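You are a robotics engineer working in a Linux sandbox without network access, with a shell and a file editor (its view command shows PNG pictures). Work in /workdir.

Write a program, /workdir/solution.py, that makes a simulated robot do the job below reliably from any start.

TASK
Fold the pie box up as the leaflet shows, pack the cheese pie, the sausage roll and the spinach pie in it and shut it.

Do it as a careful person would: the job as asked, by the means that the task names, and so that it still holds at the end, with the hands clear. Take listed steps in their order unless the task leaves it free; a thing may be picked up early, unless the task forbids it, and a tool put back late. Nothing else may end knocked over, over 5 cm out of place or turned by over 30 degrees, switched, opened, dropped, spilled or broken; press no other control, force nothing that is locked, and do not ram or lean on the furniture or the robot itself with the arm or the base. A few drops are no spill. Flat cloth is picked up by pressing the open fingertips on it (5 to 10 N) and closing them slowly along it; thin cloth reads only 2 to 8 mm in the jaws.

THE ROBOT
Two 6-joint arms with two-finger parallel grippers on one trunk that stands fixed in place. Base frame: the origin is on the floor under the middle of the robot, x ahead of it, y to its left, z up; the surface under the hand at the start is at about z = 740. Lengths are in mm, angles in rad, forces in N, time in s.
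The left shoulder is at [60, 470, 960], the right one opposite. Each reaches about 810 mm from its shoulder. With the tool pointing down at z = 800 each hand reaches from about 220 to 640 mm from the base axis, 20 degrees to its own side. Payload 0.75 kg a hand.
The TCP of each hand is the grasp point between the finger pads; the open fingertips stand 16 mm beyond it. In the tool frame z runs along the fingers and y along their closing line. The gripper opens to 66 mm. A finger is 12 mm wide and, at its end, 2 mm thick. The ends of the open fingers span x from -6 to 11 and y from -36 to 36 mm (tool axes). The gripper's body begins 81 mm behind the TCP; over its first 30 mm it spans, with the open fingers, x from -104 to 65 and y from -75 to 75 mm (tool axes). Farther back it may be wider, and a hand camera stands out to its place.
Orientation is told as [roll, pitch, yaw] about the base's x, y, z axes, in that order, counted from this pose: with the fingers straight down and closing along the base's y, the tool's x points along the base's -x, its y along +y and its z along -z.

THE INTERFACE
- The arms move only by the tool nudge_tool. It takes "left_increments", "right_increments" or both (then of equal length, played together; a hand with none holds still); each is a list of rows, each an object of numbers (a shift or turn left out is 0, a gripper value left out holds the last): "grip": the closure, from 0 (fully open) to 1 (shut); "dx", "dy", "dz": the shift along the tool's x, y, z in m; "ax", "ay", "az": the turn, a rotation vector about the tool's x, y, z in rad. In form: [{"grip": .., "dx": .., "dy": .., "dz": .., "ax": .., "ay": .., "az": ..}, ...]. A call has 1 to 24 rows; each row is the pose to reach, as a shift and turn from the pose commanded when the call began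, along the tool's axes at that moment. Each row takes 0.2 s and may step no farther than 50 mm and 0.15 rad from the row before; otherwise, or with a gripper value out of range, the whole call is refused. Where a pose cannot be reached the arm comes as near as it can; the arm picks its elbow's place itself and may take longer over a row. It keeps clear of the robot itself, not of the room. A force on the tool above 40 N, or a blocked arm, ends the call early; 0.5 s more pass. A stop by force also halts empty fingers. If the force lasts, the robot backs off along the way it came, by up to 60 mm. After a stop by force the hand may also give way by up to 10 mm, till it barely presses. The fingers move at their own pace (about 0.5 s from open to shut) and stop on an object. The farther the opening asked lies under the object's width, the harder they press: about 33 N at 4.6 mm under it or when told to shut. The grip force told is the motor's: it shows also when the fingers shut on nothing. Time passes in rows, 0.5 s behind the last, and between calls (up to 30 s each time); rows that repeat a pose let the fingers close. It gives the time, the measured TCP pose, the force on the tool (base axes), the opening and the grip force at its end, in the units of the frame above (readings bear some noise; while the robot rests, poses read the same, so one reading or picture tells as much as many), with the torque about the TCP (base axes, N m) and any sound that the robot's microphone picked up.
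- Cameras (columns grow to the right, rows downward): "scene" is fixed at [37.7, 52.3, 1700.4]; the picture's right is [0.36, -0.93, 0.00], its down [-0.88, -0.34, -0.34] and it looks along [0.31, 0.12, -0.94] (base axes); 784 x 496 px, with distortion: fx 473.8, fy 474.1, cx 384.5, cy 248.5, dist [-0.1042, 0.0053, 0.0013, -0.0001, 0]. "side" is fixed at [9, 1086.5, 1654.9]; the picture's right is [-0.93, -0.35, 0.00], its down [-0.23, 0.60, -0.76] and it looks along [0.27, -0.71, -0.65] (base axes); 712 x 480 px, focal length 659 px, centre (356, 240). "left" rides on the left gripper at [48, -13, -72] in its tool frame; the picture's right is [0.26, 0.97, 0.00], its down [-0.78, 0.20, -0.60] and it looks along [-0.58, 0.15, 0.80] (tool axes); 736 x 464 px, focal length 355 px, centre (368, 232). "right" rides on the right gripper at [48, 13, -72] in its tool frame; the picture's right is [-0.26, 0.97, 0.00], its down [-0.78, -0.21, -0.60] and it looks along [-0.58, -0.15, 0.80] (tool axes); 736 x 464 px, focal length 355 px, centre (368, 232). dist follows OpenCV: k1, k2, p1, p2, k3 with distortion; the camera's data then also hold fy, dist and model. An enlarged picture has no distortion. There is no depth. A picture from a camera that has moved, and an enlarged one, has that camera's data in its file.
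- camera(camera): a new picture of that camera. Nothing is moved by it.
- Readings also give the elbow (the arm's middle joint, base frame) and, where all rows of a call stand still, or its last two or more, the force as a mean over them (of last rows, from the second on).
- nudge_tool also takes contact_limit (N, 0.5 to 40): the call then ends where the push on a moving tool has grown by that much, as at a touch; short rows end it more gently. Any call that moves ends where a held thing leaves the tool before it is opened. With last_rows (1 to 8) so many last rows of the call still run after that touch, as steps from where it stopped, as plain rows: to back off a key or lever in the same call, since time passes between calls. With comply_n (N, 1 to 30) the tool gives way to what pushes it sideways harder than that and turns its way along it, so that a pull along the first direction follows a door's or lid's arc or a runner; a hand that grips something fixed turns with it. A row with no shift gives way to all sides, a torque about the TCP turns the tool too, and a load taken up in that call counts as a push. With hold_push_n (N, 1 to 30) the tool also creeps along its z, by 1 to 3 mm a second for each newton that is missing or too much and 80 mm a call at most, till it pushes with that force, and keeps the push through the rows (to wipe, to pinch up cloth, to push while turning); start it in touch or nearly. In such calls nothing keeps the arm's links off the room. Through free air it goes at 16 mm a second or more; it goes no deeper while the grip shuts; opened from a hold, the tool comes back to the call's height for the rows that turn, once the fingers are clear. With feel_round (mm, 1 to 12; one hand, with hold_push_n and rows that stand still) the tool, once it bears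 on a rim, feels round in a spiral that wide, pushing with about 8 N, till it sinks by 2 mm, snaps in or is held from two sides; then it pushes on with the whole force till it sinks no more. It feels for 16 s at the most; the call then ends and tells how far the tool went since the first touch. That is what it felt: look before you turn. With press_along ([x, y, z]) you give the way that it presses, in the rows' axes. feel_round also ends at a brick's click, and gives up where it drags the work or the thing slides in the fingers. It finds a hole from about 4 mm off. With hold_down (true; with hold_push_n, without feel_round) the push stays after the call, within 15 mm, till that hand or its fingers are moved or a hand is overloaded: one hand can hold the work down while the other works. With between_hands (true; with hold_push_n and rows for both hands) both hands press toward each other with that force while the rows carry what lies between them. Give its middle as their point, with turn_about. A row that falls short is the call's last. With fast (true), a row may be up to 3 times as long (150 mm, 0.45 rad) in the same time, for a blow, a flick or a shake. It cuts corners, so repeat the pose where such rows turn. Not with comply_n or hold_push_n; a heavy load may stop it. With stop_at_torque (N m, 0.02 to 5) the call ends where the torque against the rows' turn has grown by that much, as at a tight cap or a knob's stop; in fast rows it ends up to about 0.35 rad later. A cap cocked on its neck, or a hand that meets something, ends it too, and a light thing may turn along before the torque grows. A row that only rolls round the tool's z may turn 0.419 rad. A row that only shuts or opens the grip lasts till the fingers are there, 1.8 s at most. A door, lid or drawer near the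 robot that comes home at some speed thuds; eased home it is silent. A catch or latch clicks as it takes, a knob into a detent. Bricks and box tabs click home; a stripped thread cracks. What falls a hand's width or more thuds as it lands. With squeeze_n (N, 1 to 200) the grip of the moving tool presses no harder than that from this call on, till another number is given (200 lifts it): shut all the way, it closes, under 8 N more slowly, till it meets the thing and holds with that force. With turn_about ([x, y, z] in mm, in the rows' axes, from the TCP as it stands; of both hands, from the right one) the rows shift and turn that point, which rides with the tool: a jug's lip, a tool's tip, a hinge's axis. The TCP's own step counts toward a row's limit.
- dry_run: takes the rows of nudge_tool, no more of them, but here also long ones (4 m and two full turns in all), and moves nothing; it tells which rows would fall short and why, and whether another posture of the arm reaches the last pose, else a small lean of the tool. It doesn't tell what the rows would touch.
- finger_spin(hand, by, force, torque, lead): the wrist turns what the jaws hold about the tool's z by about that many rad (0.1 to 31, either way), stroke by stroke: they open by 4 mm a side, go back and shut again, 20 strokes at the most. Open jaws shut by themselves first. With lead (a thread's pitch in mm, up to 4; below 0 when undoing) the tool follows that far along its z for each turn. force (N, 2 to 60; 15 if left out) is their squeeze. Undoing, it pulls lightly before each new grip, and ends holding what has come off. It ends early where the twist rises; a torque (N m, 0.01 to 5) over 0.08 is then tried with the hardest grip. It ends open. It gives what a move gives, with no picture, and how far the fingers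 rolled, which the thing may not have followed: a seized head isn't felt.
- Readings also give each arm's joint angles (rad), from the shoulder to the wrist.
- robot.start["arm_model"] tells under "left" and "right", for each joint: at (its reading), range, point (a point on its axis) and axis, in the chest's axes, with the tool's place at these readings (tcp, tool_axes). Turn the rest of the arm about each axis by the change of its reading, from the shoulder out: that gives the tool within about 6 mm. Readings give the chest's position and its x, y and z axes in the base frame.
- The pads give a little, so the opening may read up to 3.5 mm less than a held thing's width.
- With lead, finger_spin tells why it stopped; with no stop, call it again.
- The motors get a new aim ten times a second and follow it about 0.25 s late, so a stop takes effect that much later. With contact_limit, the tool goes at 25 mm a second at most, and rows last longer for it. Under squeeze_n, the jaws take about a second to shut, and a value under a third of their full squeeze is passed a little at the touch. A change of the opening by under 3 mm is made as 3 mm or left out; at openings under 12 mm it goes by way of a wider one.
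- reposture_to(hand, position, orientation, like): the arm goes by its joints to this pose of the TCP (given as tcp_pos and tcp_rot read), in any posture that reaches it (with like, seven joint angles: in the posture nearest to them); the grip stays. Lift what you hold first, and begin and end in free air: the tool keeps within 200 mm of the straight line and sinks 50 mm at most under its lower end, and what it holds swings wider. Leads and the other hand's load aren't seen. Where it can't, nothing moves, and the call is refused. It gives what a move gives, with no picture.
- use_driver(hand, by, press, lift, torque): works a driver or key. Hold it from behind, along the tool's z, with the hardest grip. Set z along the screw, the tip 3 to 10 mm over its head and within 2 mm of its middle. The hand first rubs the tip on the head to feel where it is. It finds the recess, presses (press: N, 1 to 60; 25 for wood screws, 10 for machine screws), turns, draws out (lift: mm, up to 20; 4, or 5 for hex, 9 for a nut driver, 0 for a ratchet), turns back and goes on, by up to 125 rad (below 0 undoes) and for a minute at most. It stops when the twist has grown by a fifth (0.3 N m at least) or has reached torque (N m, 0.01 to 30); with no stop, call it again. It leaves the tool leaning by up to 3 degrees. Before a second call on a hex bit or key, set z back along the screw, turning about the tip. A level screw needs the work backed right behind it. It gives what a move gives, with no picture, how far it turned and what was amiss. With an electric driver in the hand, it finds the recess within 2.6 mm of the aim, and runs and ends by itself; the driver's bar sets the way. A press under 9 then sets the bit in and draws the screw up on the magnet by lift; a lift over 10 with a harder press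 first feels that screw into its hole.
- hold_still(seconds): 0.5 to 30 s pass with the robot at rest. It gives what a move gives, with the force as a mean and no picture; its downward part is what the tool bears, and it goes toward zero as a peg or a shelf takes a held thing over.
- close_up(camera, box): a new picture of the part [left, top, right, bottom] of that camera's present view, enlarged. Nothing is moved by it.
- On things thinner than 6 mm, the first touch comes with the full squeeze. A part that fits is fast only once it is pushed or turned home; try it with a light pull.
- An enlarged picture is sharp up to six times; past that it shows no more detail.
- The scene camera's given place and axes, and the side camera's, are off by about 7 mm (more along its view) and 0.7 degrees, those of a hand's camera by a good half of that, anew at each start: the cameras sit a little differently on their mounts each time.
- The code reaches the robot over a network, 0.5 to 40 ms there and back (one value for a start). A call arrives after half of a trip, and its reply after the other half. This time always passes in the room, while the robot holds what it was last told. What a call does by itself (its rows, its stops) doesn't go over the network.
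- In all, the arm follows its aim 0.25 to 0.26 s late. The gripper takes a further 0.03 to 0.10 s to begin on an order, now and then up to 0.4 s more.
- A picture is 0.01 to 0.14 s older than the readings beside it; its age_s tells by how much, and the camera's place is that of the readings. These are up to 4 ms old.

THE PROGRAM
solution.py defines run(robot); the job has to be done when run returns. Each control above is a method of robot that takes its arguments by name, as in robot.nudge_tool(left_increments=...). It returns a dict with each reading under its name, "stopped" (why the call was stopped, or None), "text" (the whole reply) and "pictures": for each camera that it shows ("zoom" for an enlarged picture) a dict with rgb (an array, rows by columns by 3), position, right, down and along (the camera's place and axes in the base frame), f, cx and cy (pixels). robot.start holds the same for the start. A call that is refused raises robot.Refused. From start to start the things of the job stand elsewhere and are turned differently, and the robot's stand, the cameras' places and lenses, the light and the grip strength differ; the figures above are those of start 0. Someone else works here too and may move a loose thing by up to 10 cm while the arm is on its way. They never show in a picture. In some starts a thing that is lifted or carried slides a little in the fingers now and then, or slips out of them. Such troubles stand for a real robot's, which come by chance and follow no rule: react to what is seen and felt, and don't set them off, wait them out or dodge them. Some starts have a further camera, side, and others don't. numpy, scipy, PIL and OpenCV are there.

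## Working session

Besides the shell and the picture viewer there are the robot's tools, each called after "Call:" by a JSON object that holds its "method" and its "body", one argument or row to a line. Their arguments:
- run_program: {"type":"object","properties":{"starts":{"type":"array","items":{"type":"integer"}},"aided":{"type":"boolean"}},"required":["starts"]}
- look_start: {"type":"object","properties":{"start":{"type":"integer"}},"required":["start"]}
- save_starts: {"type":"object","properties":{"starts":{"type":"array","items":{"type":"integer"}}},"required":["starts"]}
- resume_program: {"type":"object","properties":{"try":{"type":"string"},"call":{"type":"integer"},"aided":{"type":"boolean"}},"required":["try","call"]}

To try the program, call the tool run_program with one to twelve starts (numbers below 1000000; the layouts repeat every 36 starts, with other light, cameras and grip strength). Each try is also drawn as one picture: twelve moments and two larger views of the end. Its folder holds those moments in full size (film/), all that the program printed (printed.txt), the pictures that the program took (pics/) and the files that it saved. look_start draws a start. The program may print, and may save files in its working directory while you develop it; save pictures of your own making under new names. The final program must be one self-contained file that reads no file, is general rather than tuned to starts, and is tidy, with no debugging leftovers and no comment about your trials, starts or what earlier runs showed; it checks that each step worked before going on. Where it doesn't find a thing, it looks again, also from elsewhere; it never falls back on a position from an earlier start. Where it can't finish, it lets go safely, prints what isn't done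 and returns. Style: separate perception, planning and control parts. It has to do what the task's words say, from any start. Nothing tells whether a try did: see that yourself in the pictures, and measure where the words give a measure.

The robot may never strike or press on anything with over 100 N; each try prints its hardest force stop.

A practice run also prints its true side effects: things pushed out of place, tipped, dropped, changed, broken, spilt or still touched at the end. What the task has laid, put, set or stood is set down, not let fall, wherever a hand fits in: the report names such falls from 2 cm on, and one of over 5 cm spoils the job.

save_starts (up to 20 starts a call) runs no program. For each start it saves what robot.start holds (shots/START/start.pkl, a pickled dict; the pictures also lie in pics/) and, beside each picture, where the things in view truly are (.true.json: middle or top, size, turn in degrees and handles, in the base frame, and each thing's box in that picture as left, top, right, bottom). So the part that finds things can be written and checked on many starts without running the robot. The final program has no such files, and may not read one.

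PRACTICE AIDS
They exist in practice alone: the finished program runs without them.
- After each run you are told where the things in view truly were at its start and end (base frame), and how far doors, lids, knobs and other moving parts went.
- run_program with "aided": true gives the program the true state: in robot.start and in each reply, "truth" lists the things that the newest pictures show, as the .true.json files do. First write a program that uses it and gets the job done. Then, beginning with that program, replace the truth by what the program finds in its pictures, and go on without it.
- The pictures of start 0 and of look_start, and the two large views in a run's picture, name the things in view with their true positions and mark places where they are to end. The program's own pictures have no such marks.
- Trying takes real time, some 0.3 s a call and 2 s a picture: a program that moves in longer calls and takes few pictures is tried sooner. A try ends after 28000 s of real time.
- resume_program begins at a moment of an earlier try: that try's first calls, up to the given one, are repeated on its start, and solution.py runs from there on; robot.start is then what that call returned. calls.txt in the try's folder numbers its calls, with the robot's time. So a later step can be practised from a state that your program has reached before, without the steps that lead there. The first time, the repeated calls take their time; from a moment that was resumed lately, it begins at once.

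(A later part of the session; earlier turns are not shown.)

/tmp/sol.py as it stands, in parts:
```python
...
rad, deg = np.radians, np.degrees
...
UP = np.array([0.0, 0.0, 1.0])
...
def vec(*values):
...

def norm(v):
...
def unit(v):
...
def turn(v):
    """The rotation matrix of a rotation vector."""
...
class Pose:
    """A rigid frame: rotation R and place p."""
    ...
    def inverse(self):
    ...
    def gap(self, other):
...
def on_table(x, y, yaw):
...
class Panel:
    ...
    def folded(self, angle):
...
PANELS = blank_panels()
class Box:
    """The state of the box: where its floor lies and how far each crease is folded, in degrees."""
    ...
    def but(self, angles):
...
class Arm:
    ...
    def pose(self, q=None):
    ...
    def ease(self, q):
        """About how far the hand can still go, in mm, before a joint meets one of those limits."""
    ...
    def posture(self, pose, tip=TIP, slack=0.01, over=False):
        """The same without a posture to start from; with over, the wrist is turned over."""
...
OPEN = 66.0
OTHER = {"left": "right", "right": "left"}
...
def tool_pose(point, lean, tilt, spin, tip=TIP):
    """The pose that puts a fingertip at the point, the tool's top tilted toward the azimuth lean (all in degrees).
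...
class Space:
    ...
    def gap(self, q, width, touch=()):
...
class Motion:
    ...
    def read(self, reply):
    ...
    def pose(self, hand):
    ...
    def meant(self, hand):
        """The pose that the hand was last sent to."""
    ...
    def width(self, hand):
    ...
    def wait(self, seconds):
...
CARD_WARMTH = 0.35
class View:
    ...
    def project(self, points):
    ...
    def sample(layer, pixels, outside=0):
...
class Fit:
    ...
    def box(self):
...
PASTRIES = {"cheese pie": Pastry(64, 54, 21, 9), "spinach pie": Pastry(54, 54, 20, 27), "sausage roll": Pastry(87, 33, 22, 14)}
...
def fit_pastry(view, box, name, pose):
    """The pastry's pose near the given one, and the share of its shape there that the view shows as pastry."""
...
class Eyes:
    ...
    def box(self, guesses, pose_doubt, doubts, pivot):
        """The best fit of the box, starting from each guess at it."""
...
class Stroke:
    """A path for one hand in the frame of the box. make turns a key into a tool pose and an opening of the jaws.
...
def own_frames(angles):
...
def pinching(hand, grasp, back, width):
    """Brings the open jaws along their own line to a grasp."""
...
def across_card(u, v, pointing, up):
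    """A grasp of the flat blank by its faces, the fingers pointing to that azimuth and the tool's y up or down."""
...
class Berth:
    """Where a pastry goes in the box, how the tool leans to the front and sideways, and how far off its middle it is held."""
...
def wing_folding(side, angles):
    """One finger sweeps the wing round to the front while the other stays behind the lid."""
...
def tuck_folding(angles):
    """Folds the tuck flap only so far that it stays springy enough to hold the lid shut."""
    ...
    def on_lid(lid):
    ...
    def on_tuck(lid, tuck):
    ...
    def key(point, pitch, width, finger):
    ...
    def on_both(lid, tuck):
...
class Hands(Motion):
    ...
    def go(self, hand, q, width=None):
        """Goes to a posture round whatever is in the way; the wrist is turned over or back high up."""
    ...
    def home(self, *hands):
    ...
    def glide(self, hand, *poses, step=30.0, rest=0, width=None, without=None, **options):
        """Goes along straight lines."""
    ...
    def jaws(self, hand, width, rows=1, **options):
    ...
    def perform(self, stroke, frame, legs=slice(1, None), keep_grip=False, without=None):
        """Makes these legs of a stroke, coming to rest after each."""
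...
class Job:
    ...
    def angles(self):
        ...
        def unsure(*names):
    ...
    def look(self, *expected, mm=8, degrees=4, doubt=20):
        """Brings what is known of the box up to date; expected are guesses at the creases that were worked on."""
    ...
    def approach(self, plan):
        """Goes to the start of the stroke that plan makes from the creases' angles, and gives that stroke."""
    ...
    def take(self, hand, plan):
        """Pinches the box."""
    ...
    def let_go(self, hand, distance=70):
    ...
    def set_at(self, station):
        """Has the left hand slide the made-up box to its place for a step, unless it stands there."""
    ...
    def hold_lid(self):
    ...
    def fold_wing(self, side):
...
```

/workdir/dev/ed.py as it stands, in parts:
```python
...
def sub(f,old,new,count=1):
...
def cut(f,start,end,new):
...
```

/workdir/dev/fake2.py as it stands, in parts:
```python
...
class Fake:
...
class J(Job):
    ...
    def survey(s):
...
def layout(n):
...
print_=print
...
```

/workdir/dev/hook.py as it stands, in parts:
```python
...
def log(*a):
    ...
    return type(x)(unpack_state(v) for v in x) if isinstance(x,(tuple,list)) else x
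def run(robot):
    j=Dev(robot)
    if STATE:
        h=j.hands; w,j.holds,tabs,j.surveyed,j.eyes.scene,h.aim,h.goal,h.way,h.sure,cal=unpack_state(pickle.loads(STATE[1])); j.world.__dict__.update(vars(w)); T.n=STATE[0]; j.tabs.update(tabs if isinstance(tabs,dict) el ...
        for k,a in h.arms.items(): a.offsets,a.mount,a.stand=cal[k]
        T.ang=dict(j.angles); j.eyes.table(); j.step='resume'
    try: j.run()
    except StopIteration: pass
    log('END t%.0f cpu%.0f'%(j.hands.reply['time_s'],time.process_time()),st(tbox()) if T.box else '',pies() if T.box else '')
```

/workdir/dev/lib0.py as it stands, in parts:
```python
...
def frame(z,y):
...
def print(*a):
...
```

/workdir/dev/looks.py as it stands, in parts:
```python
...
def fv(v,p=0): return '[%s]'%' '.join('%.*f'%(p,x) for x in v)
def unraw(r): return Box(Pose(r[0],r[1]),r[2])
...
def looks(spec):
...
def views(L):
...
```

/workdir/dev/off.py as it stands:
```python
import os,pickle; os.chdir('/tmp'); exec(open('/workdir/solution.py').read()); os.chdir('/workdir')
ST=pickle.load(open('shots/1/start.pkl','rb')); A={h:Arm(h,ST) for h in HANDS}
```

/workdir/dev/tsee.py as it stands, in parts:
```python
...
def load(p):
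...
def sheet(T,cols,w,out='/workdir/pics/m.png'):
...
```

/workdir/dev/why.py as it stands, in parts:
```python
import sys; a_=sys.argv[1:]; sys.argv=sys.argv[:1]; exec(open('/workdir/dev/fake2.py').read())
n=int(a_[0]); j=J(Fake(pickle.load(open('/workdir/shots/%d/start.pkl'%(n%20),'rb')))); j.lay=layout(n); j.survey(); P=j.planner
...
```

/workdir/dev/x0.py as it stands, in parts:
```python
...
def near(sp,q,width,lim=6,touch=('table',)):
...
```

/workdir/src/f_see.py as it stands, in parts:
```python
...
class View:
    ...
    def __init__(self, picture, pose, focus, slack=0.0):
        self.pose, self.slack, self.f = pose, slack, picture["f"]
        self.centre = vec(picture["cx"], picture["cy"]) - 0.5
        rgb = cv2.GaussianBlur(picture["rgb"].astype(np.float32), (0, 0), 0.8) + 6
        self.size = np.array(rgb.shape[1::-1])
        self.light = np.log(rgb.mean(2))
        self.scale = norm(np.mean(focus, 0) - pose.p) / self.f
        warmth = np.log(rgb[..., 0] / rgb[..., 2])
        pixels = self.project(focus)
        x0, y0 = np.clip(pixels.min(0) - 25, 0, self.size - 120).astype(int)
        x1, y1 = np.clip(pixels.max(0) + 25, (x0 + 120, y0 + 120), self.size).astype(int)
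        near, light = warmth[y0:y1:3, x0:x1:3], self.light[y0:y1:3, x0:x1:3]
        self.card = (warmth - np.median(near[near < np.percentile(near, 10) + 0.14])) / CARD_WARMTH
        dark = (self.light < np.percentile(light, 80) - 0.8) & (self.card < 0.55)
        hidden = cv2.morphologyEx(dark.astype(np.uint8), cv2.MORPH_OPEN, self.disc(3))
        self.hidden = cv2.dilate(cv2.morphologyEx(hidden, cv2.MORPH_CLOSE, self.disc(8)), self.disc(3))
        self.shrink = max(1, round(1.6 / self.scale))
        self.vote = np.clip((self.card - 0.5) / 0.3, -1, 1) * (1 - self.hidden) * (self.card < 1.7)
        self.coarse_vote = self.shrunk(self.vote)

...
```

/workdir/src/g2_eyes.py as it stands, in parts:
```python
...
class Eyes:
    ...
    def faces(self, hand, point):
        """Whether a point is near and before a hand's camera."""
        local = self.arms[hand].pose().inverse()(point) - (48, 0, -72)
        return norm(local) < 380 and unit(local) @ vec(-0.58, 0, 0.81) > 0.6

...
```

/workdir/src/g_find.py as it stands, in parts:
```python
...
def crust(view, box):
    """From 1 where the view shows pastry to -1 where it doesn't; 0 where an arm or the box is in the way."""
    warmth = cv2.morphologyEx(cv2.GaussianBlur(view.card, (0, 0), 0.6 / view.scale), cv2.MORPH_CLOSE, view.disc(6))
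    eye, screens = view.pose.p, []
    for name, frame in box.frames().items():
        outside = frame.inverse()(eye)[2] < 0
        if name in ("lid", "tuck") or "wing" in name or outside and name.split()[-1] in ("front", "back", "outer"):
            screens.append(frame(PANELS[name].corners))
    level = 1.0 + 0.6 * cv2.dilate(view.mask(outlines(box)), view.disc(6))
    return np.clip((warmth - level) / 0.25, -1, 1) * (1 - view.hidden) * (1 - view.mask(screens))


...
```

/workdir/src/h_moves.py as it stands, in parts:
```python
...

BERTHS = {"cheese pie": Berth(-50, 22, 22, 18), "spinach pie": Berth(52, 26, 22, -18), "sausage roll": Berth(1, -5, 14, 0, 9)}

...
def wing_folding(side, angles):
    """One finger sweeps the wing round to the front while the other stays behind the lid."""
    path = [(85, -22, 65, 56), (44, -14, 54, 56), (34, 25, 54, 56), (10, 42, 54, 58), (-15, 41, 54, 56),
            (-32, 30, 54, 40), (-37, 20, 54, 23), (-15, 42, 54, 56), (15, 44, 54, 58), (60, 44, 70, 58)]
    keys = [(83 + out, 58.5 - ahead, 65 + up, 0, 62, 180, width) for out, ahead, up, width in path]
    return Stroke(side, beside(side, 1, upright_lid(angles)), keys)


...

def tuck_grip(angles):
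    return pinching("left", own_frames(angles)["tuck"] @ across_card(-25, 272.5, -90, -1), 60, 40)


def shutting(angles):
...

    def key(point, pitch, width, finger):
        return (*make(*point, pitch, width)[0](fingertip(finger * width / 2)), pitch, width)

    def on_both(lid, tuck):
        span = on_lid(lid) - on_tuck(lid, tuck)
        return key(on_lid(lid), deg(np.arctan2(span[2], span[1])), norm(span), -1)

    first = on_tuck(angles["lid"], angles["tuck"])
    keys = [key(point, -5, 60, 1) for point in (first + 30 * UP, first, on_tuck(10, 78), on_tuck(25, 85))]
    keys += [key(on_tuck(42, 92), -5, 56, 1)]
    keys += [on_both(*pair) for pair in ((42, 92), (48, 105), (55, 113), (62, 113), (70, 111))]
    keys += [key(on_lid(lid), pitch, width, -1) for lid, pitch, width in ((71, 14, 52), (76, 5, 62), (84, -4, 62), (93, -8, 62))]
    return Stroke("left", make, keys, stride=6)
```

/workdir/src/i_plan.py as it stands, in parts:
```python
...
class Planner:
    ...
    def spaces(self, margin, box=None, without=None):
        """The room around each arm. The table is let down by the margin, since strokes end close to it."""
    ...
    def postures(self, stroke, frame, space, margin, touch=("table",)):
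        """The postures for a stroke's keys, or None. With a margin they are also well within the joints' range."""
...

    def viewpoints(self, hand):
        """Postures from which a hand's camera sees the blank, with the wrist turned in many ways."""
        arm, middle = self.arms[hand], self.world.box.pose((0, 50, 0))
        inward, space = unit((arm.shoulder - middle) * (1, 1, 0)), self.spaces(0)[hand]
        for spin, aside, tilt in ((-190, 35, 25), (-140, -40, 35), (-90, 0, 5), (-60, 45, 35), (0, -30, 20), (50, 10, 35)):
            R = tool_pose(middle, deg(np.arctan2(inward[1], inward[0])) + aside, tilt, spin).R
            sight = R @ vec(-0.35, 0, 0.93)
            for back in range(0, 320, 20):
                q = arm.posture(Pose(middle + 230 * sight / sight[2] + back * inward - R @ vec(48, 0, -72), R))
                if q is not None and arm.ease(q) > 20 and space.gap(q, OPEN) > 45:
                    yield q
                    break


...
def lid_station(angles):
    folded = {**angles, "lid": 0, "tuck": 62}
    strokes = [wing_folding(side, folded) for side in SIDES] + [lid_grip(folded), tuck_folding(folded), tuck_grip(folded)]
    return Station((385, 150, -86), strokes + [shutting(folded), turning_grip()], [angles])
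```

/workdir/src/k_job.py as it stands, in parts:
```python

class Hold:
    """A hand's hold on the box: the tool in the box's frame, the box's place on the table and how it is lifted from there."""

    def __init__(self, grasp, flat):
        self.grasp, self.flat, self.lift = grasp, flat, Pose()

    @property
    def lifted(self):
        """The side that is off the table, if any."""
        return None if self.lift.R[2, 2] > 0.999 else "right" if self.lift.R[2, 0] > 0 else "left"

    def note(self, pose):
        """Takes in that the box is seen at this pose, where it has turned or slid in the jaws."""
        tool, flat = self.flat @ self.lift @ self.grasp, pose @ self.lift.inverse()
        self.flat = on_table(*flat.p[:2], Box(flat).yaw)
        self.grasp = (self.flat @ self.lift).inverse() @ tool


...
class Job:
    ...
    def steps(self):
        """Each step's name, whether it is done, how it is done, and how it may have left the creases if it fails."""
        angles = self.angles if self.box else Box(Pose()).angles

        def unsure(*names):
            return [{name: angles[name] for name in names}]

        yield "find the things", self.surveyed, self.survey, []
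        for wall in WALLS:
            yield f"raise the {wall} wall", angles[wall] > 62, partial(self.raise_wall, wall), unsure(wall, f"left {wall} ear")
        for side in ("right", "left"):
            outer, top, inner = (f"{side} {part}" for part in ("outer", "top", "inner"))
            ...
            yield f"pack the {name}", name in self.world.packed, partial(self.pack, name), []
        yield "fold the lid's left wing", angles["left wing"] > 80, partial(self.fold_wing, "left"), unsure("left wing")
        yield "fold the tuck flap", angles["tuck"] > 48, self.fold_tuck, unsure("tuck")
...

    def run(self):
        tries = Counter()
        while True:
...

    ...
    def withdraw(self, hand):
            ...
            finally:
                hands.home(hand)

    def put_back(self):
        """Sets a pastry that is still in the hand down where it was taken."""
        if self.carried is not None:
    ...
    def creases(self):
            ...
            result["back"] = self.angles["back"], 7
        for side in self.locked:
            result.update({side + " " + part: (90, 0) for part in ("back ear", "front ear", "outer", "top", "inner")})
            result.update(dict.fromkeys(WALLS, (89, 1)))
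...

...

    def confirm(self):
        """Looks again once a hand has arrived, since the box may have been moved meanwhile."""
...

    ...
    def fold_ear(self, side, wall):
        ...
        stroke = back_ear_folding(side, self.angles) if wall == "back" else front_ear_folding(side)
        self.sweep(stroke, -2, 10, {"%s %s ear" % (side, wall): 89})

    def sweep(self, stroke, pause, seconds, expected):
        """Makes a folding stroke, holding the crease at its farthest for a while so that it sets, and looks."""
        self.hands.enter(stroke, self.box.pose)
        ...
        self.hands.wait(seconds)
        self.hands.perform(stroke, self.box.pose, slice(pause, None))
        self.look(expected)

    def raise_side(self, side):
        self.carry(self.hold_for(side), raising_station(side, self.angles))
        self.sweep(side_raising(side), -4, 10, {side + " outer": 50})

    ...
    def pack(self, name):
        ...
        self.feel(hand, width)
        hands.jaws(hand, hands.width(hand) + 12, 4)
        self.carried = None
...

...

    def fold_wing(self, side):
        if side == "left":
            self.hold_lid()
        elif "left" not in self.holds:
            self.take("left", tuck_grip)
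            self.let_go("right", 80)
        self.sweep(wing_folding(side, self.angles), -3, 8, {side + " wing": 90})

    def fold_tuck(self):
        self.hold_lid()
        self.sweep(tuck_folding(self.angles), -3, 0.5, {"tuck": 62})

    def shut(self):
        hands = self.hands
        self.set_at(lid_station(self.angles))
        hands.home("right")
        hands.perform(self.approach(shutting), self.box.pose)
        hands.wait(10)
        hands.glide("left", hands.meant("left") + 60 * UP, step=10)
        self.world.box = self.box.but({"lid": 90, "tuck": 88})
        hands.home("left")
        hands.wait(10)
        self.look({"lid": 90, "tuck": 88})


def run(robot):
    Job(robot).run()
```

```bash
cd /workdir && cat > dev/inbox.py <<'EOF'
import sys
exec(open('/workdir/dev/looks.py').read())
for spec in sys.argv[1:]:
  last={}
  for L in looks(spec):
    if L['step'].startswith('pack') and len(L['pics'])==1: last[L['dir'],L['step']]=L
  for (d,step),L in last.items():
    P,V=views(L); box=unraw(L['got']); tb=unraw(L['truth']); out=[]
    for name,t in L['pies'].items():
        if name not in PASTRIES: continue
        c=tb.pose.inverse()(t['centre'])
        if norm(c)>120: continue
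        u,v={'cheese pie':(-48,22),'spinach pie':(52,26),'sausage roll':(3,4)}[name]
        p,share=fit_pastry(V[0],box,name,box.pose@Pose((u,v,2),turn((0,0,np.pi/2))))
        q=box.pose.inverse()@p
        out.append('%s %s %+.0f s%.2f'%(name[:2],fv(q.p[:2]-c[:2],1),0 if name[1]=='p' else (deg(Box(p).yaw)-t['yaw']+90)%180-90,share))
    print(d[-11:],step[9:11],*out,sep=' | ')
EOF
python3 dev/inbox.py 69 64:8 64:18 | grep "| sa |"; cat src/d_space.py | sed -n 1,128p
```

```text
069_start10 | sa | ch [-1.7 1.8] +6 s0.61 | sa [0.2 0.1] +1 s0.81 | sp [1.2 2.4] +0 s-0.04
/069_start2 | sa | ch [2.4 -1.5] +2 s0.64 | sa [-1.6 -0.1] +4 s0.82 | sp [-55.6 -11.4] +0 s0.53
/069_start3 | sa | ch [1.3 -1.4] +1 s0.89 | sa [-1.2 -0.5] +1 s0.89 | sp [-4.0 -1.4] +0 s0.63
/069_start4 | sa | ch [0.8 1.3] -2 s0.70 | sa [-0.9 1.5] -0 s0.87 | sp [-4.7 5.2] +0 s0.11
/069_start6 | sa | ch [8.1 0.6] +3 s0.70 | sa [-1.3 1.0] -1 s0.80 | sp [-59.7 -10.1] +0 s0.62
/069_start7 | sa | ch [2.7 3.1] +1 s0.16 | sa [-0.5 1.5] +2 s0.29 | sp [-0.6 4.2] +0 s-0.00
/064_start8 | sa | ch [4.4 -1.1] +1 s0.55 | sa [0.1 0.9] -2 s0.78 | sp [-54.1 -9.9] +0 s0.57
064_start18 | sa | ch [2.7 1.7] -3 s0.18 | sa [-0.3 2.4] +0 s0.45 | sp [-0.6 5.4] +0 s-0.01


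OPEN = 66.0
OTHER = {"left": "right", "right": "left"}
ROOM = {"table": block(170, 900, -900, 900, 700, TABLE, 3000), "deck": block(-400, 184, -800, 800, 760, 838, 25)}
FOREARM = block(-32, 32, -32, 32, -20, 320, 40)


@lru_cache(None)
def gripper_parts(width):
    """The parts of the gripper in its tool frame."""
    parts = {}
    for name, s in (("plus", 1), ("minus", -1)):
        def cut(x0, x1, y0, y1, back):
            return (x0, x1, *sorted((s * (width / 2 + y0), s * (width / 2 + y1))), TIP[2] - back)

        parts[name + " finger"] = frustum(cut(-24, 21, 4.5, 28, 53), cut(-4.5, 8.5, 0, 2, 0), 12)
        parts[name + " knuckle"] = frustum(cut(-36, 27, 0, 32, 92), cut(-24, 21, 0, 28, 53))
    for name, (x0, x1, y, near, far) in {"rail": (-40, 26, 75, 92, 118), "camera": (26, 62, 25, 84, 112),
                                         "housing": (-117, -30, 23, 108, 158), "wrist": (-32, 32, 32, 118, 230)}.items():
        parts[name] = block(x0, x1, -y, y, TIP[2] - far, TIP[2] - near, 25)
    return parts


def arm_parts(arm, q, width):
    pose = arm.pose(q)
    parts = {name: part.placed(pose) for name, part in gripper_parts(round(width)).items()}
    joints = arm.chain(q)[2]
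    wrist = pose.p - WRIST * pose.R[:, 2]
    z = unit(joints[3] - wrist)
    x = unit(np.cross(z, UP))
    parts["forearm"] = FOREARM.placed(Pose(wrist, np.stack([x, np.cross(z, x), z], 1)))
    return parts


def tool_pose(point, lean, tilt, spin, tip=TIP):
    """The pose that puts a fingertip at the point, the tool's top tilted toward the azimuth lean (all in degrees).

    With no spin, the finger on the tool's +y side is the lower one.
    """
    outward = vec(np.cos(rad(lean)), np.sin(rad(lean)), 0)
    z = -outward * np.sin(rad(tilt)) - UP * np.cos(rad(tilt))
    y = outward * np.cos(rad(tilt)) - UP * np.sin(rad(tilt))
    R = np.stack([np.cross(y, z), y, z], 1) @ turn((0, 0, rad(spin)))
    return Pose(point - R @ tip, R)


class Space:
    """What stands around one arm, to tell how clear of it a posture is."""

    def __init__(self, arm, things, box=None):
        self.arm = arm
        solids = {**ROOM, **things}
        for name, frame in (box.frames() if box else {}).items():
            if frame(PANELS[name].corners)[:, 2].max() > TABLE + 5:
                solids[name] = PANELS[name].solid.placed(frame)
        self.solids = Solids(solids)

    def nearest(self, q, width, touch=()):
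        """The least gap with its part and thing. The fingers may meet what is named in touch."""
        parts = Solids(arm_parts(self.arm, q, width))
        gaps = parts.gaps(self.solids)
        for j, name in enumerate(self.solids.names):
            if name in touch:
                gaps[[part.endswith("finger") for part in parts.names], j] = 99
            elif name.startswith("other"):
                gaps[:, j] -= 10
        i, j = np.unravel_index(gaps.argmin(), gaps.shape)
        return float(gaps[i, j]), parts.names[i], self.solids.names[j]

    def gap(self, q, width, touch=()):
        return self.nearest(q, width, touch)[0]

    def stride(self, a, b):
        """Roughly how far any part of the hand goes from one posture to the other."""
        return norm((b - a) * (550, 550, 400, 170, 230, 120))

    def route(self, start, goal, width, margin=25):
        """Postures to swing through from start to goal, or None."""
        ends = [(q, min(self.gap(q, width) - 2, margin)) for q in (start, goal)]
        least = min([margin] + [gap + 10 for _, gap in ends])
        nodes, known = [start, goal], {}

        def clear(a, b):
            count = 1 + int(self.stride(a, b) / 18)
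            for i in sorted(range(1, count), key=lambda i: -(i & -i)):
                q = a + (b - a) * i / count
                if self.gap(q, width) < min([margin] + [gap + 0.15 * self.stride(q, end) for end, gap in ends]):
                    return False
            return True

        for batch in self.waypoints(start, goal):
            nodes += [q for q in batch if q is not None and self.gap(q, width) > least]
            cost = np.array([[self.stride(a, b) + 60 for b in nodes] for a in nodes])
            while True:
                for (i, j), free in known.items():
                    cost[i, j] = cost[j, i] = cost[i, j] * free
                lengths, before = dijkstra(cost, indices=0, return_predecessors=True)
                if not np.isfinite(lengths[1]):
                    break
                path = [1]
                while path[0] != 0:
                    path.insert(0, before[path[0]])
                for i, j in zip(path, path[1:]):
                    if (i, j) not in known:
                        known[i, j] = known[j, i] = clear(nodes[i], nodes[j])
                    if not known[i, j]:
                        break
                else:
                    return [nodes[i] for i in path[1:]]
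        return None

    def waypoints(self, start, goal):
        """Ever more postures that a route may go by."""
        arm = self.arm
        yield []
        batch = [arm.home if start[4] > 0 else arm.gate(True)]
        for q in (start, goal):
            pose = arm.pose(q)
            back, inward = -pose.R[:, 2], unit((arm.shoulder - pose.p) * (1, 1, 0))
            for shift in (50 * back, 110 * back, 60 * UP, 130 * UP, 200 * UP + 50 * inward, 290 * UP + 110 * inward,
                          110 * back + 110 * UP, 200 * back + 30 * UP, 130 * UP + 150 * arm.side * vec(0, 1, 0)):
                batch.append(arm.solve(pose + shift, q, slack=0.5))
        yield batch
        chance = np.random.default_rng(0)
        for spread in (0.12, 0.25):
            steps = chance.normal(0, spread, (2, 15, 6)) * (1, 1, 1, 1.5, 1.5, 2) - vec(0, spread, 0, 0, 0, 0)
            yield [np.clip(q + step, *arm.comfort(q)) for q, some in zip((start, goal), steps) for step in some]
```

```bash
cd /workdir && cat > dev/inbox2.py <<'EOF'
import sys
exec(open('/workdir/dev/looks.py').read())
T=[]
for spec in sys.argv[1:]:
  last={}
  for L in looks(spec):
    if L['step'].startswith('pack the sau') and len(L['pics'])==1: last[L['dir']]=L
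  for d,L in last.items():
    P,V=views(L); box=unraw(L['got']); tb=unraw(L['truth']); v=V[0]
    rgb=cv2.GaussianBlur(P[0]['rgb'].astype(np.float32),(0,0),1.5)+6; lg=np.log(rgb)
    a,b=lg[...,0]-lg[...,2],lg[...,1]-(lg[...,0]+lg[...,2])/2
    g=v.card<0.2; a-=np.median(a[g]); b-=np.median(b[g])
    def at(p,r=8):
        pts=np.array([p+vec(x,y,0) for x in range(-r,r+1,2) for y in range(-r,r+1,2)]); px=v.project(pts)[None]
        return '%.2f %+.2f %.1f'%tuple(np.median(v.sample(x,px)) for x in (a,b,v.light))
    o=[n[:2]+' '+at(box.pose(tb.pose.inverse()(t['centre']))+8*UP) for n,t in L['pies'].items() if n in PASTRIES]
    o+=['fl '+at(box.pose((-50,-25,2)),5),'fl '+at(box.pose((50,-25,2)),5),'bw '+at(box.pose((0,57,45)),2),'lid '+at(box.pose((0,57,120)),2)]
    print(d[-7:],*o,sep=' | ')
    px=v.project(box.pose((0,10,40))); h=int(125/v.scale); x,y=int(px[0]),int(px[1])
    T.append(P[0]['rgb'][max(0,y-h):y+h,max(0,x-int(1.4*h)):x+int(1.4*h)])
sheet(T,4,360,'/tmp/m.png')
EOF
python3 dev/inbox2.py 69 64:8 64:18
```

```text
start10 | ch 0.63 +0.02 4.3 | sa 0.71 -0.01 4.3 | sp 0.54 +0.07 4.0 | fl 0.40 -0.01 3.3 | fl 0.40 +0.01 3.7 | bw 0.33 +0.01 4.0 | lid 0.34 -0.01 3.6
_start2 | ch 0.64 +0.02 4.5 | sa 0.71 -0.00 4.6 | sp 0.58 +0.08 4.2 | fl 0.41 +0.01 3.7 | fl 0.40 +0.01 4.0 | bw 0.36 +0.00 4.3 | lid 0.34 +0.01 4.5
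_start3 | ch 0.69 +0.03 4.5 | sa 0.75 +0.01 4.6 | sp 0.63 +0.09 4.2 | fl 0.46 +0.01 3.7 | fl 0.42 +0.01 4.1 | bw 0.46 +0.01 4.3 | lid 0.42 +0.01 4.4
_start4 | ch 0.64 +0.01 4.7 | sa 0.71 -0.00 4.7 | sp 0.58 +0.07 4.2 | fl 0.45 +0.01 3.9 | fl 0.43 +0.01 4.0 | bw 0.34 +0.02 4.3 | lid 0.35 +0.01 4.2
_start6 | ch 0.64 +0.01 4.5 | sa 0.73 -0.01 4.5 | sp 0.59 +0.08 4.1 | fl 0.40 -0.00 3.6 | fl 0.43 +0.01 3.7 | bw 0.31 -0.00 4.3 | lid 0.26 -0.00 4.6
_start7 | ch 0.37 +0.01 4.4 | sa 0.38 +0.01 4.3 | sp 0.39 +0.01 4.4 | fl 0.41 -0.00 3.6 | fl 0.42 +0.01 3.8 | bw 0.36 +0.00 4.4 | lid 0.38 +0.01 4.4
_start8 | ch 0.63 +0.02 4.5 | sa 0.72 -0.01 4.6 | sp 0.57 +0.07 4.1 | fl 0.40 -0.00 3.8 | fl 0.40 +0.01 3.9 | bw 0.33 +0.00 4.0 | lid 0.27 +0.00 3.5
start18 | ch 0.37 +0.02 4.4 | sa 0.63 +0.00 4.5 | sp 0.37 +0.02 4.4 | fl 0.41 +0.01 3.8 | fl 0.41 +0.02 3.9 | bw 0.34 +0.02 4.5 | lid 0.36 +0.02 4.3
```

View /tmp/m.png

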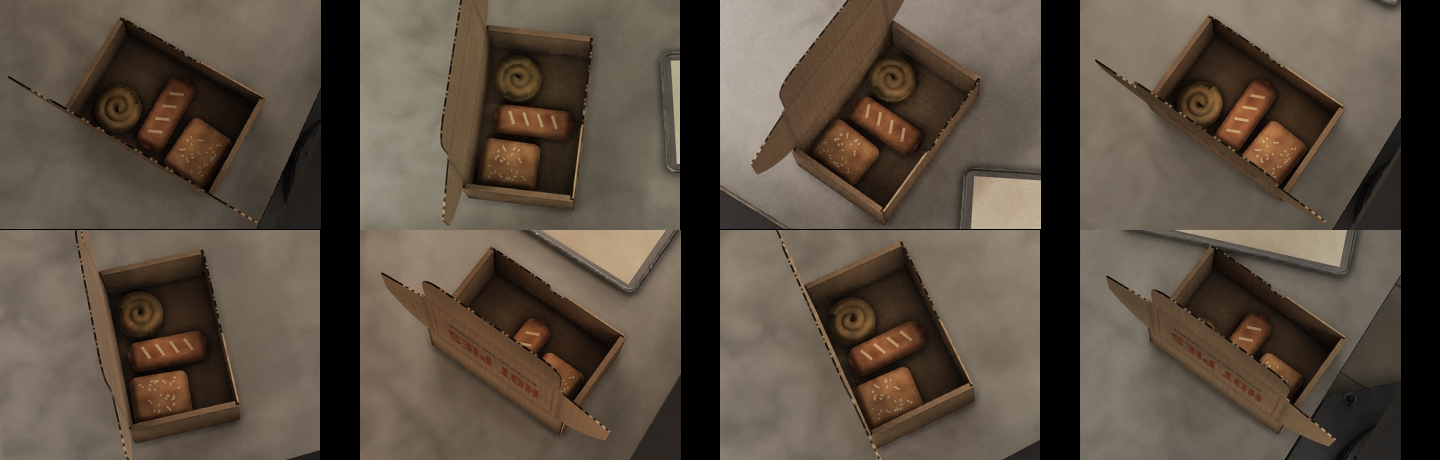

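```bash
cd /workdir && cat dev/ed.py && cat > /tmp/e1.py <<'EOF'
exec(open('/workdir/dev/ed.py').read())
sub('h_','''BERTHS = {"cheese pie": Berth(-50, 22, 22, 18), "spinach pie": Berth(52, 26, 22, -18), "sausage roll": Berth(1, -5, 14, 0, 9)}''',
'''BERTHS = {"cheese pie": Berth(-47.5, 23, 22, 16), "spinach pie": Berth(53, 26, 22, -18),
          "sausage roll": Berth(4.5, -10, 14, 0, 13)}''')
sub('h_','''    """One finger sweeps the wing round to the front while the other stays behind the lid."""''',
'''    """One finger sweeps the wing round to the front while the other stays behind the lid.

    A light touch follows, in case the wing has sprung back too far.
    """''')
sub('h_','''(-37, 20, 54, 23), (-15, 42, 54, 56), (15, 44, 54, 58), (60, 44, 70, 58)]''',
'''(-37, 20, 54, 23), (-15, 40, 54, 56), (10, 38, 54, 56), (-9, 36, 54, 56),
            (3, 36, 54, 56), (60, 42, 70, 58)]''')
sub('h_','''def tuck_grip(angles):
    return pinching("left", own_frames(angles)["tuck"] @ across_card(-25, 272.5, -90, -1), 60, 40)''',
'''def tuck_grip(hand, angles):
    grasp = across_card(-25, 272.5, -90, -1) if hand == "left" else across_card(45, 268, -150, 1)
    return pinching(hand, own_frames(angles)["tuck"] @ grasp, 60, 40)''')
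cut('h_','''    first = on_tuck(angles["lid"], angles["tuck"])''','''    return Stroke("left", make, keys, stride=6)''',
'''    now = angles["lid"]
    last = (71, 14, 52), (76, 5, 62), (84, -4, 62), (93, -8, 62)
    if now > 60:
        keys = [key(on_lid(min(now, 80)) + 30 * UP, 0, 62, -1)]
    else:
        first = on_tuck(now, angles["tuck"])
        keys = [key(point, -5, 60, 1) for point in (first + 30 * UP, first)]
        keys += [key(on_tuck(lid, tuck), -5, 60, 1) for lid, tuck in ((10, 78), (25, 85)) if lid > now]
        keys += [key(on_tuck(max(42, now), 92), -5, 56, 1)]
        keys += [on_both(max(lid, now), tuck) for lid, tuck in ((42, 92), (48, 105), (55, 113), (62, 113), (70, 111))]
    keys += [key(on_lid(lid), pitch, width, -1) for lid, pitch, width in last if lid > min(now, 80)]
''')
sub('i_','tuck_grip(folded)]','tuck_grip("left", folded)]')
sub('i_','''    def viewpoints(self, hand):''','''    def viewpoint(self, hand, point, azimuth, elevation):
        """A posture from which a hand's camera sees a point, past the fingers and from about that direction; or None."""
        arm, space = self.arms[hand], self.spaces(0, self.world.box)[hand]
        changes = sorted(product((0, -15, 15, -30, 30), (0, 10, 20), (0, -30, 30)), key=lambda c: norm(vec(*c) * (1, 1, 0.5)))
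        for (aside, higher, farther), spin in product(changes, (-90, 90)):
            R = tool_pose(point, azimuth + aside, 90 - elevation - higher - 15 * np.sign(spin), spin).R
            q = arm.posture(Pose(point - R @ ((220 + farther) * PAST_FINGERS + LENS), R))
            if q is not None and arm.ease(q) > 15 and space.gap(q, OPEN) > 30:
                return q
        return None

    def viewpoints(self, hand):''')
sub('i_','R @ vec(48, 0, -72), R))','R @ LENS, R))')
sub('g2','(point) - (48, 0, -72)','(point) - LENS')
sub('d_','OPEN = 66.0\n','OPEN = 66.0\nLENS = vec(48, 0, -72)\nPAST_FINGERS = unit((-0.27, 0, 0.96))\n')

sub('f_','''        self.card = (warmth - np.median(near[near < np.percentile(near, 10) + 0.14])) / CARD_WARMTH
''','''        grey = near < np.percentile(near, 10) + 0.14
        self.card = (warmth - np.median(near[grey])) / CARD_WARMTH
        gold = 2 * np.log(rgb[..., 1] / rgb[..., 2])
        self.baked = (gold - np.median(gold[y0:y1:3, x0:x1:3][grey])) / CARD_WARMTH
''')
sub('g_','cv2.GaussianBlur(view.card, (0, 0), 0.6 / view.scale)','cv2.GaussianBlur(view.baked, (0, 0), 0.6 / view.scale)')

sub('k_','''        self.sweep(stroke, -2, 10, {"%s %s ear" % (side, wall): 89})

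    def sweep(self, stroke, pause, seconds, expected):
        """Makes a folding stroke, holding the crease at its farthest for a while so that it sets, and looks."""''',
'''        self.sweep(stroke, -2, 10)
        self.look({f"{side} {wall} ear": 89})

    def sweep(self, stroke, pause, seconds):
        """Makes a folding stroke, holding the crease at its farthest for a while so that it sets."""''')
sub('k_','''slice(pause, None))
        self.look(expected)
''','''slice(pause, None))
''')
sub('k_','''-4, 10, {side + " outer": 50})''','''-4, 10)
        self.look({side + " outer": 50})''')
sub('k_','''    def confirm(self):''','''    def turn_to(self, hand, point, azimuth, elevation):
        """Brings a hand's camera before a point of the box, if it can get there; the direction is in the box's frame."""
        q = self.planner.viewpoint(hand, self.box.pose(point), deg(self.box.yaw) + azimuth, elevation)
        self.hands.go(hand, self.hands.arms[hand].home if q is None else q, OPEN)

    def confirm(self):''')
sub('k_','''        for side in self.locked:
            result.update({side''','''        result.update((name, (angle, 0.3)) for name, angle in self.angles.items() if "wing" in name and angle > 70)
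        for side in self.locked:
            result.update({side''')
sub('k_','''hands.jaws(hand, hands.width(hand) + 12, 4)''','''hands.jaws(hand, width + 4, 4)''')
sub('k_','''        hands.home(hand)
        self.look()

    def feel(''','''        self.turn_to(hand, (0, 12, 20), -90, 62)
        self.look()

    def feel(''')
cut('k_','''    def fold_wing(self, side):''','''def run(robot):''','''    def fold_wing(self, side):
        """The other hand holds the lid, by its tuck flap once that is folded."""
        hand = OTHER[side]
        if self.angles["tuck"] < 30 and side == "left":
            self.hold_lid()
        elif hand not in self.holds:
            if side not in self.holds:
                self.set_at(lid_station(self.angles))
                self.hands.home(side)
            self.take(hand, partial(tuck_grip, hand))
            self.let_go(side, 80)
        self.sweep(wing_folding(side, self.angles), -5, 8)
        self.world.box = self.box.but({side + " wing": 90})
        if self.angles["tuck"] >= 30:
            self.let_go(hand)
        self.inspect_lid()

    def inspect_lid(self):
        """From the front, where it shows best how far the wings are turned in."""
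        self.turn_to("left", (0, 25, 130), -90, 30)
        self.look({name: self.angles[name] for name in ("left wing", "right wing") if self.angles[name] > 30})

    def fold_tuck(self):
        self.hold_lid()
        self.sweep(tuck_folding(self.angles), -3, 0.5)
        self.look({"tuck": 62})

    def shut(self):
        hands = self.hands
        self.set_at(lid_station(self.angles))
        hands.home("right")
        hands.perform(self.approach(shutting), self.box.pose)
        hands.wait(10)
        hands.glide("left", hands.meant("left") + 60 * UP, step=10)
        self.world.box = Box(self.box.pose @ Pose((0, -10, 0)), {**self.angles, **LID_STATES[1]})
        self.turn_to("left", (0, 0, 60), -155, 25)
        hands.wait(10)
        self.look(*LID_STATES, mm=20, degrees=6, doubt=7)


''')
sub('k_','''class Hold:''','''LID_STATES = [{"lid": lid, "tuck": tuck} for lid, tuck in ((90, 88), (76, 98), (48, 66), (26, 64), (5, 64))]


class Hold:''')
cut('k_','''        yield "fold the lid's left wing"''','''    def run(self):''','''        for part in ("left wing", "tuck", "right wing"):
            least, step = (48, self.fold_tuck) if part == "tuck" else (86, partial(self.fold_wing, part.split()[0]))
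            yield f"fold the lid's {part}", angles[part] > least or angles["lid"] > 35, step, unsure(part)
        yield "shut the lid", angles["lid"] > 86, self.shut, LID_STATES

''')
EOF
python3 /tmp/e1.py && ./mk && cat fk | head -20; grep -n "def \|^class " dev/fake.py | head -40
```

```text
# tiny editor: from ed import *; sub(file, old, new)
import glob
def path(f): return glob.glob('/workdir/src/%s*.py'%f)[0] if '/' not in f else f
def sub(f,old,new,count=1):
    p=path(f); s=open(p).read(); assert s.count(old)>=1,('missing',f,old[:60]); assert count!=1 or s.count(old)==1,('many',f,old[:60]); open(p,'w').write(s.replace(old,new))
def cut(f,start,end,new):
    "replace from start up to (not including) end"
    p=path(f); s=open(p).read(); assert s.count(start)==1,('start',f,start,s.count(start)); i=s.index(start); j=s.index(end,i+1) if end else len(s); open(p,'w').write(s[:i]+new+s[j:])
#!/bin/bash
# fk N... : offline kinematic runs on two cores
export OMP_NUM_THREADS=1; a=(); b=(); i=0; for n in "$@"; do if ((i++%2)); then b+=($n); else a+=($n); fi; done
python3 dev/fake2.py ${a[@]} > /tmp/fa.txt 2>&1 & sleep 1; python3 dev/fake2.py ${b[@]} > /tmp/fb.txt 2>&1; wait; cat /tmp/fa.txt /tmp/fb.txt | cut -c1-${W:-260}
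4:class Fake:
6:    def __init__(s,st,box):
9:    def rep(s,text=''):
15:    def to(s,h,P):
28:    def nudge_tool(s,hold_push_n=None,**k):
38:    def reposture_to(s,hand,position,orientation,like=None): s.t+=.7; s.q[hand]=np.array(like)[JOINTS]; return s.rep(s.to(hand,Pose(position,Rotation.from_euler('xyz',orientation).as_matrix()@FINGERS_DOWN)))
39:    def hold_still(s,seconds): s.t+=seconds; return s.rep()
40:    def camera(s,**k): return s.rep()
45:def expect(m,pose=None,**ang): F.box=Box(pose or F.box.pose,{**F.box.angles,**{k.replace('_',' '):v for k,v in ang.items()}}); m.reply['truth']=F.rep()['truth']
```

```bash
cd /workdir && cat dev/fake2.py; ./fk 0 3 6 9
```

```text
# kinematic stand-in, beliefs taken as true: python3 dev/fake2.py 0 1 2 ...
import sys,os,pickle,json,glob,time,subprocess
subprocess.run(['/workdir/mk','final','out=/tmp/sol.py']); exec(open('/tmp/sol.py').read())
np.set_printoptions(precision=1,suppress=True)
class Fake:
    class Refused(Exception): pass
    def __init__(s,st):
        s.st=st; s.A={h:Arm(h,st) for h in HANDS}; s.q={h:s.A[h].home.copy() for h in HANDS}; s.w={h:66 for h in HANDS}; s.t=0; s.F={h:np.zeros(3) for h in HANDS}; s.obj=0
        [setattr(a,'comfort',lambda q,a=a:a.limits.T) for a in s.A.values()]; s.cmd={h:s.A[h].nominal(s.q[h]-s.A[h].lag(s.q[h],0)) for h in HANDS}; s.start={**st,**s.rep()}; s.start['pictures']=st['pictures']
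    def rep(s,text=''):
        r={'time_s':s.t,'stopped':None,'text':text+' click'*(s.w['left']<1 and s.w['right']<1)}
        for h in HANDS: r.update({h+'_joint angles':np.insert(s.q[h],2,0).tolist(),h+'_tcp_pos':s.A[h].nominal(s.q[h]).p,h+'_width':s.w[h],h+'_contact_force':s.F[h],h+'_finger_force':0})
        return r
    def to(s,h,P):
        q=s.A[h].solve(P,s.q[h],slack=.02)
        if q is None: return h+' hand out of reach'
        q=q+s.A[h].lag(q,0); s.cmd[h]=P
        A=s.A[h]; tip=min((vec(2,y*s.w[h]/2,16) for y in(-1,1)),key=lambda t:A.nominal(q)(t)[2]); p=A.nominal(q)(tip); s.F[h]=np.zeros(3)
        if p[2]<TABLE+1:
            an=A.nominal(s.q[h])(tip); an[2]=TABLE+1; C=np.stack([A.nominal(A.loaded(q,e,tip))(tip)-p for e in np.eye(3)],1)
            for _ in range(60):
                F=np.linalg.solve(C,an-p)
                if norm(F[:2])<=1.3*F[2]: break
                an[:2]-=0.7*unit(F[:2])
            q=A.loaded(q,F,tip); s.F[h]=F
        s.q[h]=q; return ''
    def nudge_tool(s,hold_push_n=None,**k):
        t=''
        for h in HANDS:
            c=s.cmd[h]
            for r in k.get(h+'_increments',[]):
                t+=s.to(h,c@Pose([1000*r[x] for x in('dx','dy','dz')],turn([r[x] for x in('ax','ay','az')]))); s.w[h]=66*(1-r['grip']) if 'grip' in r else s.w[h]
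            if hold_push_n and h+'_increments' in k:
                P=s.A[h].nominal(s.q[h]); z=min(P((2,y*s.w[h]/2,16))[2] for y in(-1,1))
                if z<TABLE+22: s.to(h,s.cmd[h]+vec(0,0,TABLE+2-z))
        s.t+=0.5+0.2*len(k.get('left_increments') or k['right_increments']); return s.rep(t)
    def reposture_to(s,hand,position,orientation,like=None): s.t+=.7; s.q[hand]=np.array(like)[JOINTS]; return s.rep(s.to(hand,Pose(position,Rotation.from_euler('xyz',orientation).as_matrix()@FINGERS_DOWN)))
    def hold_still(s,seconds): s.t+=seconds; return s.rep()
import traceback
class J(Job):
    TRIES=2
    def survey(s):
        w=s.world; w.box,w.tray,w.leaflet,pies=s.lay; w.pastries=dict(pies); reach=np.vstack(outlines(s.box)); w.near_edge=reach[:,0].min()
        w.leaflet=w.leaflet@Pose((max(0,w.leaflet.inverse()(reach)[:,0].max()+4),0,0)); s.surveyed=True; s.o=[]; w.table_end=on_table(0,TRAY.placed(w.tray).points[:,1].min(),0)
        for h in HANDS:
            n=len(list(s.planner.viewpoints(h)))
            if n<5: s.o.append('views %s %d'%(h,n))
    def perceive(s,g,*a): box=g[0]; return box.but({'back':79}) if box.angles['back']==84 else box
    def find_pastries(s): pass
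    def spot(s,h,n): return s.world.pastries[n]
    def feel(s,*a): pass
    def attempt(s,name,step,creases):
        t=time.time()
        def g():
            try: step()
            except Exception as e: s.o.append('\n   !! %s: %s %s\n  '%(name,e,'<'.join(f.name for f in traceback.extract_tb(e.__traceback__)[:0:-1]))); raise
        b=s.box; super().attempt(name,g,creases)
        if b is None or not close_to(b.pose,s.box.pose,3,1): f=s.holds.get('left') or s.holds.get('right'); p=f.flat if f else s.box.pose; s.o.append('%s(%d,%d,%d)'%(''.join(w[0] for w in name.split() if w!='the'),*p.p[:2],round(deg(Box(p).yaw))))
        if time.time()-t>6: s.o.append('[%.0fs]'%(time.time()-t))
def synth(n):
    r=np.random.default_rng(n); U=r.uniform
    while True:
        b=Box(on_table(U(295,402),U(230,325) if n%2 else U(15,230),rad(U(-130,-55)))); x,y=b.pose.p[:2]
        t=on_table(U(350,515),y-U(330,440),U(-3.14,3.14)); l=on_table(x+U(280,345),y+U(-70,70),rad(U(-3,3)))
        g=Solids({'t':TRAY.placed(t)}).gaps(Solids({k:v.placed(b.pose) for k,v in bulk({}).items()})).min()
        if g>0 and TRAY.placed(t).points[:,0].min()>x-150 and TRAY.placed(t).points[:,0].max()<l.p[0]-10: break
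    return b,t,l,{k:t@Pose((0,d,0)) for k,d in (('cheese pie',-88),('sausage roll',0),('spinach pie',88))}
def layout(n):
    if n>=100: return synth(n)
    t=json.load(open(glob.glob('/workdir/shots/%d/pics/*scene.true.json'%n)[0])); t=t if isinstance(t,list) else t.get('things',t); o={x['name']:x for x in t}
    P=lambda k:on_table(*o[k]['centre'][:2],rad(o[k]['yaw'])); tr=json.load(open('/workdir/dev/trays.json'))[n]; lf=json.load(open('/workdir/dev/leaflets.json'))[n]
    return Box(P('pie box')),on_table(*tr[:2],rad(tr[2])),on_table(*lf[:2],rad(lf[2])),{k:P(k) for k in PASTRIES}
print_=print
if __name__=='__main__':
  for n in map(int,sys.argv[1:]):
    print=lambda *a:None
    j=J(Fake(pickle.load(open('/workdir/shots/%d/start.pkl'%(n%20),'rb')))); j.lay=layout(n); t=time.time(); j.run(); print_(n,'y%.0f ty%.0f'%(j.lay[0].pose.p[1],TRAY.placed(j.lay[1]).points[:,1].max()),*(j.o if os.environ.get('V') else [x for x in j.o if '!!' in x or '[' in x or 'views' in x]),'t%.0f cpu%.0f'%(j.hands.reply['time_s'],time.time()-t),flush=True)
0 y276 ty41 views right 4 t721 cpu20
6 y111 ty-128 t720 cpu16
3 y175 ty-5 views right 4 t712 cpu16
9 y315 ty97 views right 4 [24s] t732 cpu52
```

```bash
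cd /workdir && python3 - <<'EOF'
exec(open('/workdir/dev/ed.py').read())
sub('/workdir/dev/fake2.py','''    def feel(s,*a): pass
''','''    def feel(s,*a): pass
    def turn_to(s,hand,point,azimuth,elevation):
        if s.planner.viewpoint(hand,s.box.pose(point),deg(s.box.yaw)+azimuth,elevation) is None: s.o.append('no views %s'%(point,))
        super().turn_to(hand,point,azimuth,elevation)
''')
sub('/workdir/dev/fake2.py','''j.run(); print_(''','''j.run()
    if os.environ.get('R'):
        for a in ({'lid':0,'tuck':64,'left wing':80},{'lid':48,'tuck':64},{'lid':75,'tuck':98}): j.world.box=Box(j.box.pose+vec(-20,0,0),{**j.angles,**a}); j.run()
    print_(''')
EOF
R=1 ./fk 0 3 6 7
```

```text
0 y276 ty41 views right 4 
   !! fold the lid's left wing: the right hand cannot reach [391.  40. 951.] enter<approach<take<fold_wing
   
   !! fold the lid's left wing: the right hand cannot reach [391.  40. 951.] enter<approach<take<fold_wing
   t840 cpu21
6 y111 ty-128 
   !! fold the lid's left wing: the right hand cannot reach [391.  40. 951.] enter<approach<take<fold_wing
   
   !! fold the lid's left wing: the right hand cannot reach [391.  40. 951.] enter<approach<take<fold_wing
   t838 cpu20
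3 y175 ty-5 views right 4 
   !! fold the lid's left wing: the right hand cannot reach [391.  40. 951.] enter<approach<take<fold_wing
   
   !! fold the lid's left wing: the right hand cannot reach [391.  40. 951.] enter<approach<take<fold_wing
   t830 cpu22
7 y275 ty-32 views right 4 
   !! fold the lid's left wing: the right hand cannot reach [391.  40. 951.] enter<approach<take<fold_wing
   
   !! fold the lid's left wing: the right hand cannot reach [391.  40. 951.] enter<approach<take<fold_wing
   t836 cpu21
```

```bash
cd /workdir && cat > /tmp/t1.py <<'EOF'
__name__='x'; exec(open('/workdir/dev/fake2.py').read())
j=J(Fake(pickle.load(open('/workdir/shots/0/start.pkl','rb')))); j.lay=layout(0); j.survey()
A={n:90 for n in PANELS if n not in('floor','lid')}; A.update(tuck=64)
P=on_table(385,150,rad(-86)); sp=j.planner.spaces(10,Box(P,{k:v for k,v in A.items() if k not in('tuck',)}))['right']; sp=j.planner.spaces(10)['right']
for up in (1,-1):
  for pt in (-90,-110,-130,-150,-170):
    s=pinching('right',own_frames(A)['tuck']@across_card(45,268,pt,up),60,40); q=j.planner.postures(s,P,sp,0)
    print_(up,pt,q and [(round(sp.arm.ease(x)),round(sp.gap(x,40))) for x in q])
EOF
python3 /tmp/t1.py
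```

```text
1 -90 [(57, 94), (14, 93)]
1 -110 [(102, 86), (90, 88)]
1 -130 [(2, 88), (14, 91)]
1 -150 None
1 -170 None
-1 -90 None
-1 -110 [(37, 87), (24, 88)]
-1 -130 [(0, 88), (9, 88)]
-1 -150 None
-1 -170 [(23, 68), (23, 62)]
```

```bash
cd /workdir && python3 - <<'EOF'
exec(open('/workdir/dev/ed.py').read())
sub('h_','across_card(45, 268, -150, 1)','across_card(25, 272.5, -110, 1)')
EOF
R=1 ./fk 0 3 && ./mk
```

```text
0 y276 ty41 views right 4 
   !! shut the lid: the right hand finds no way round the table's end go<home<shut
   t891 cpu35
3 y175 ty-5 views right 4 
   !! shut the lid: the right hand finds no way round the table's end go<home<shut
   t882 cpu35
```

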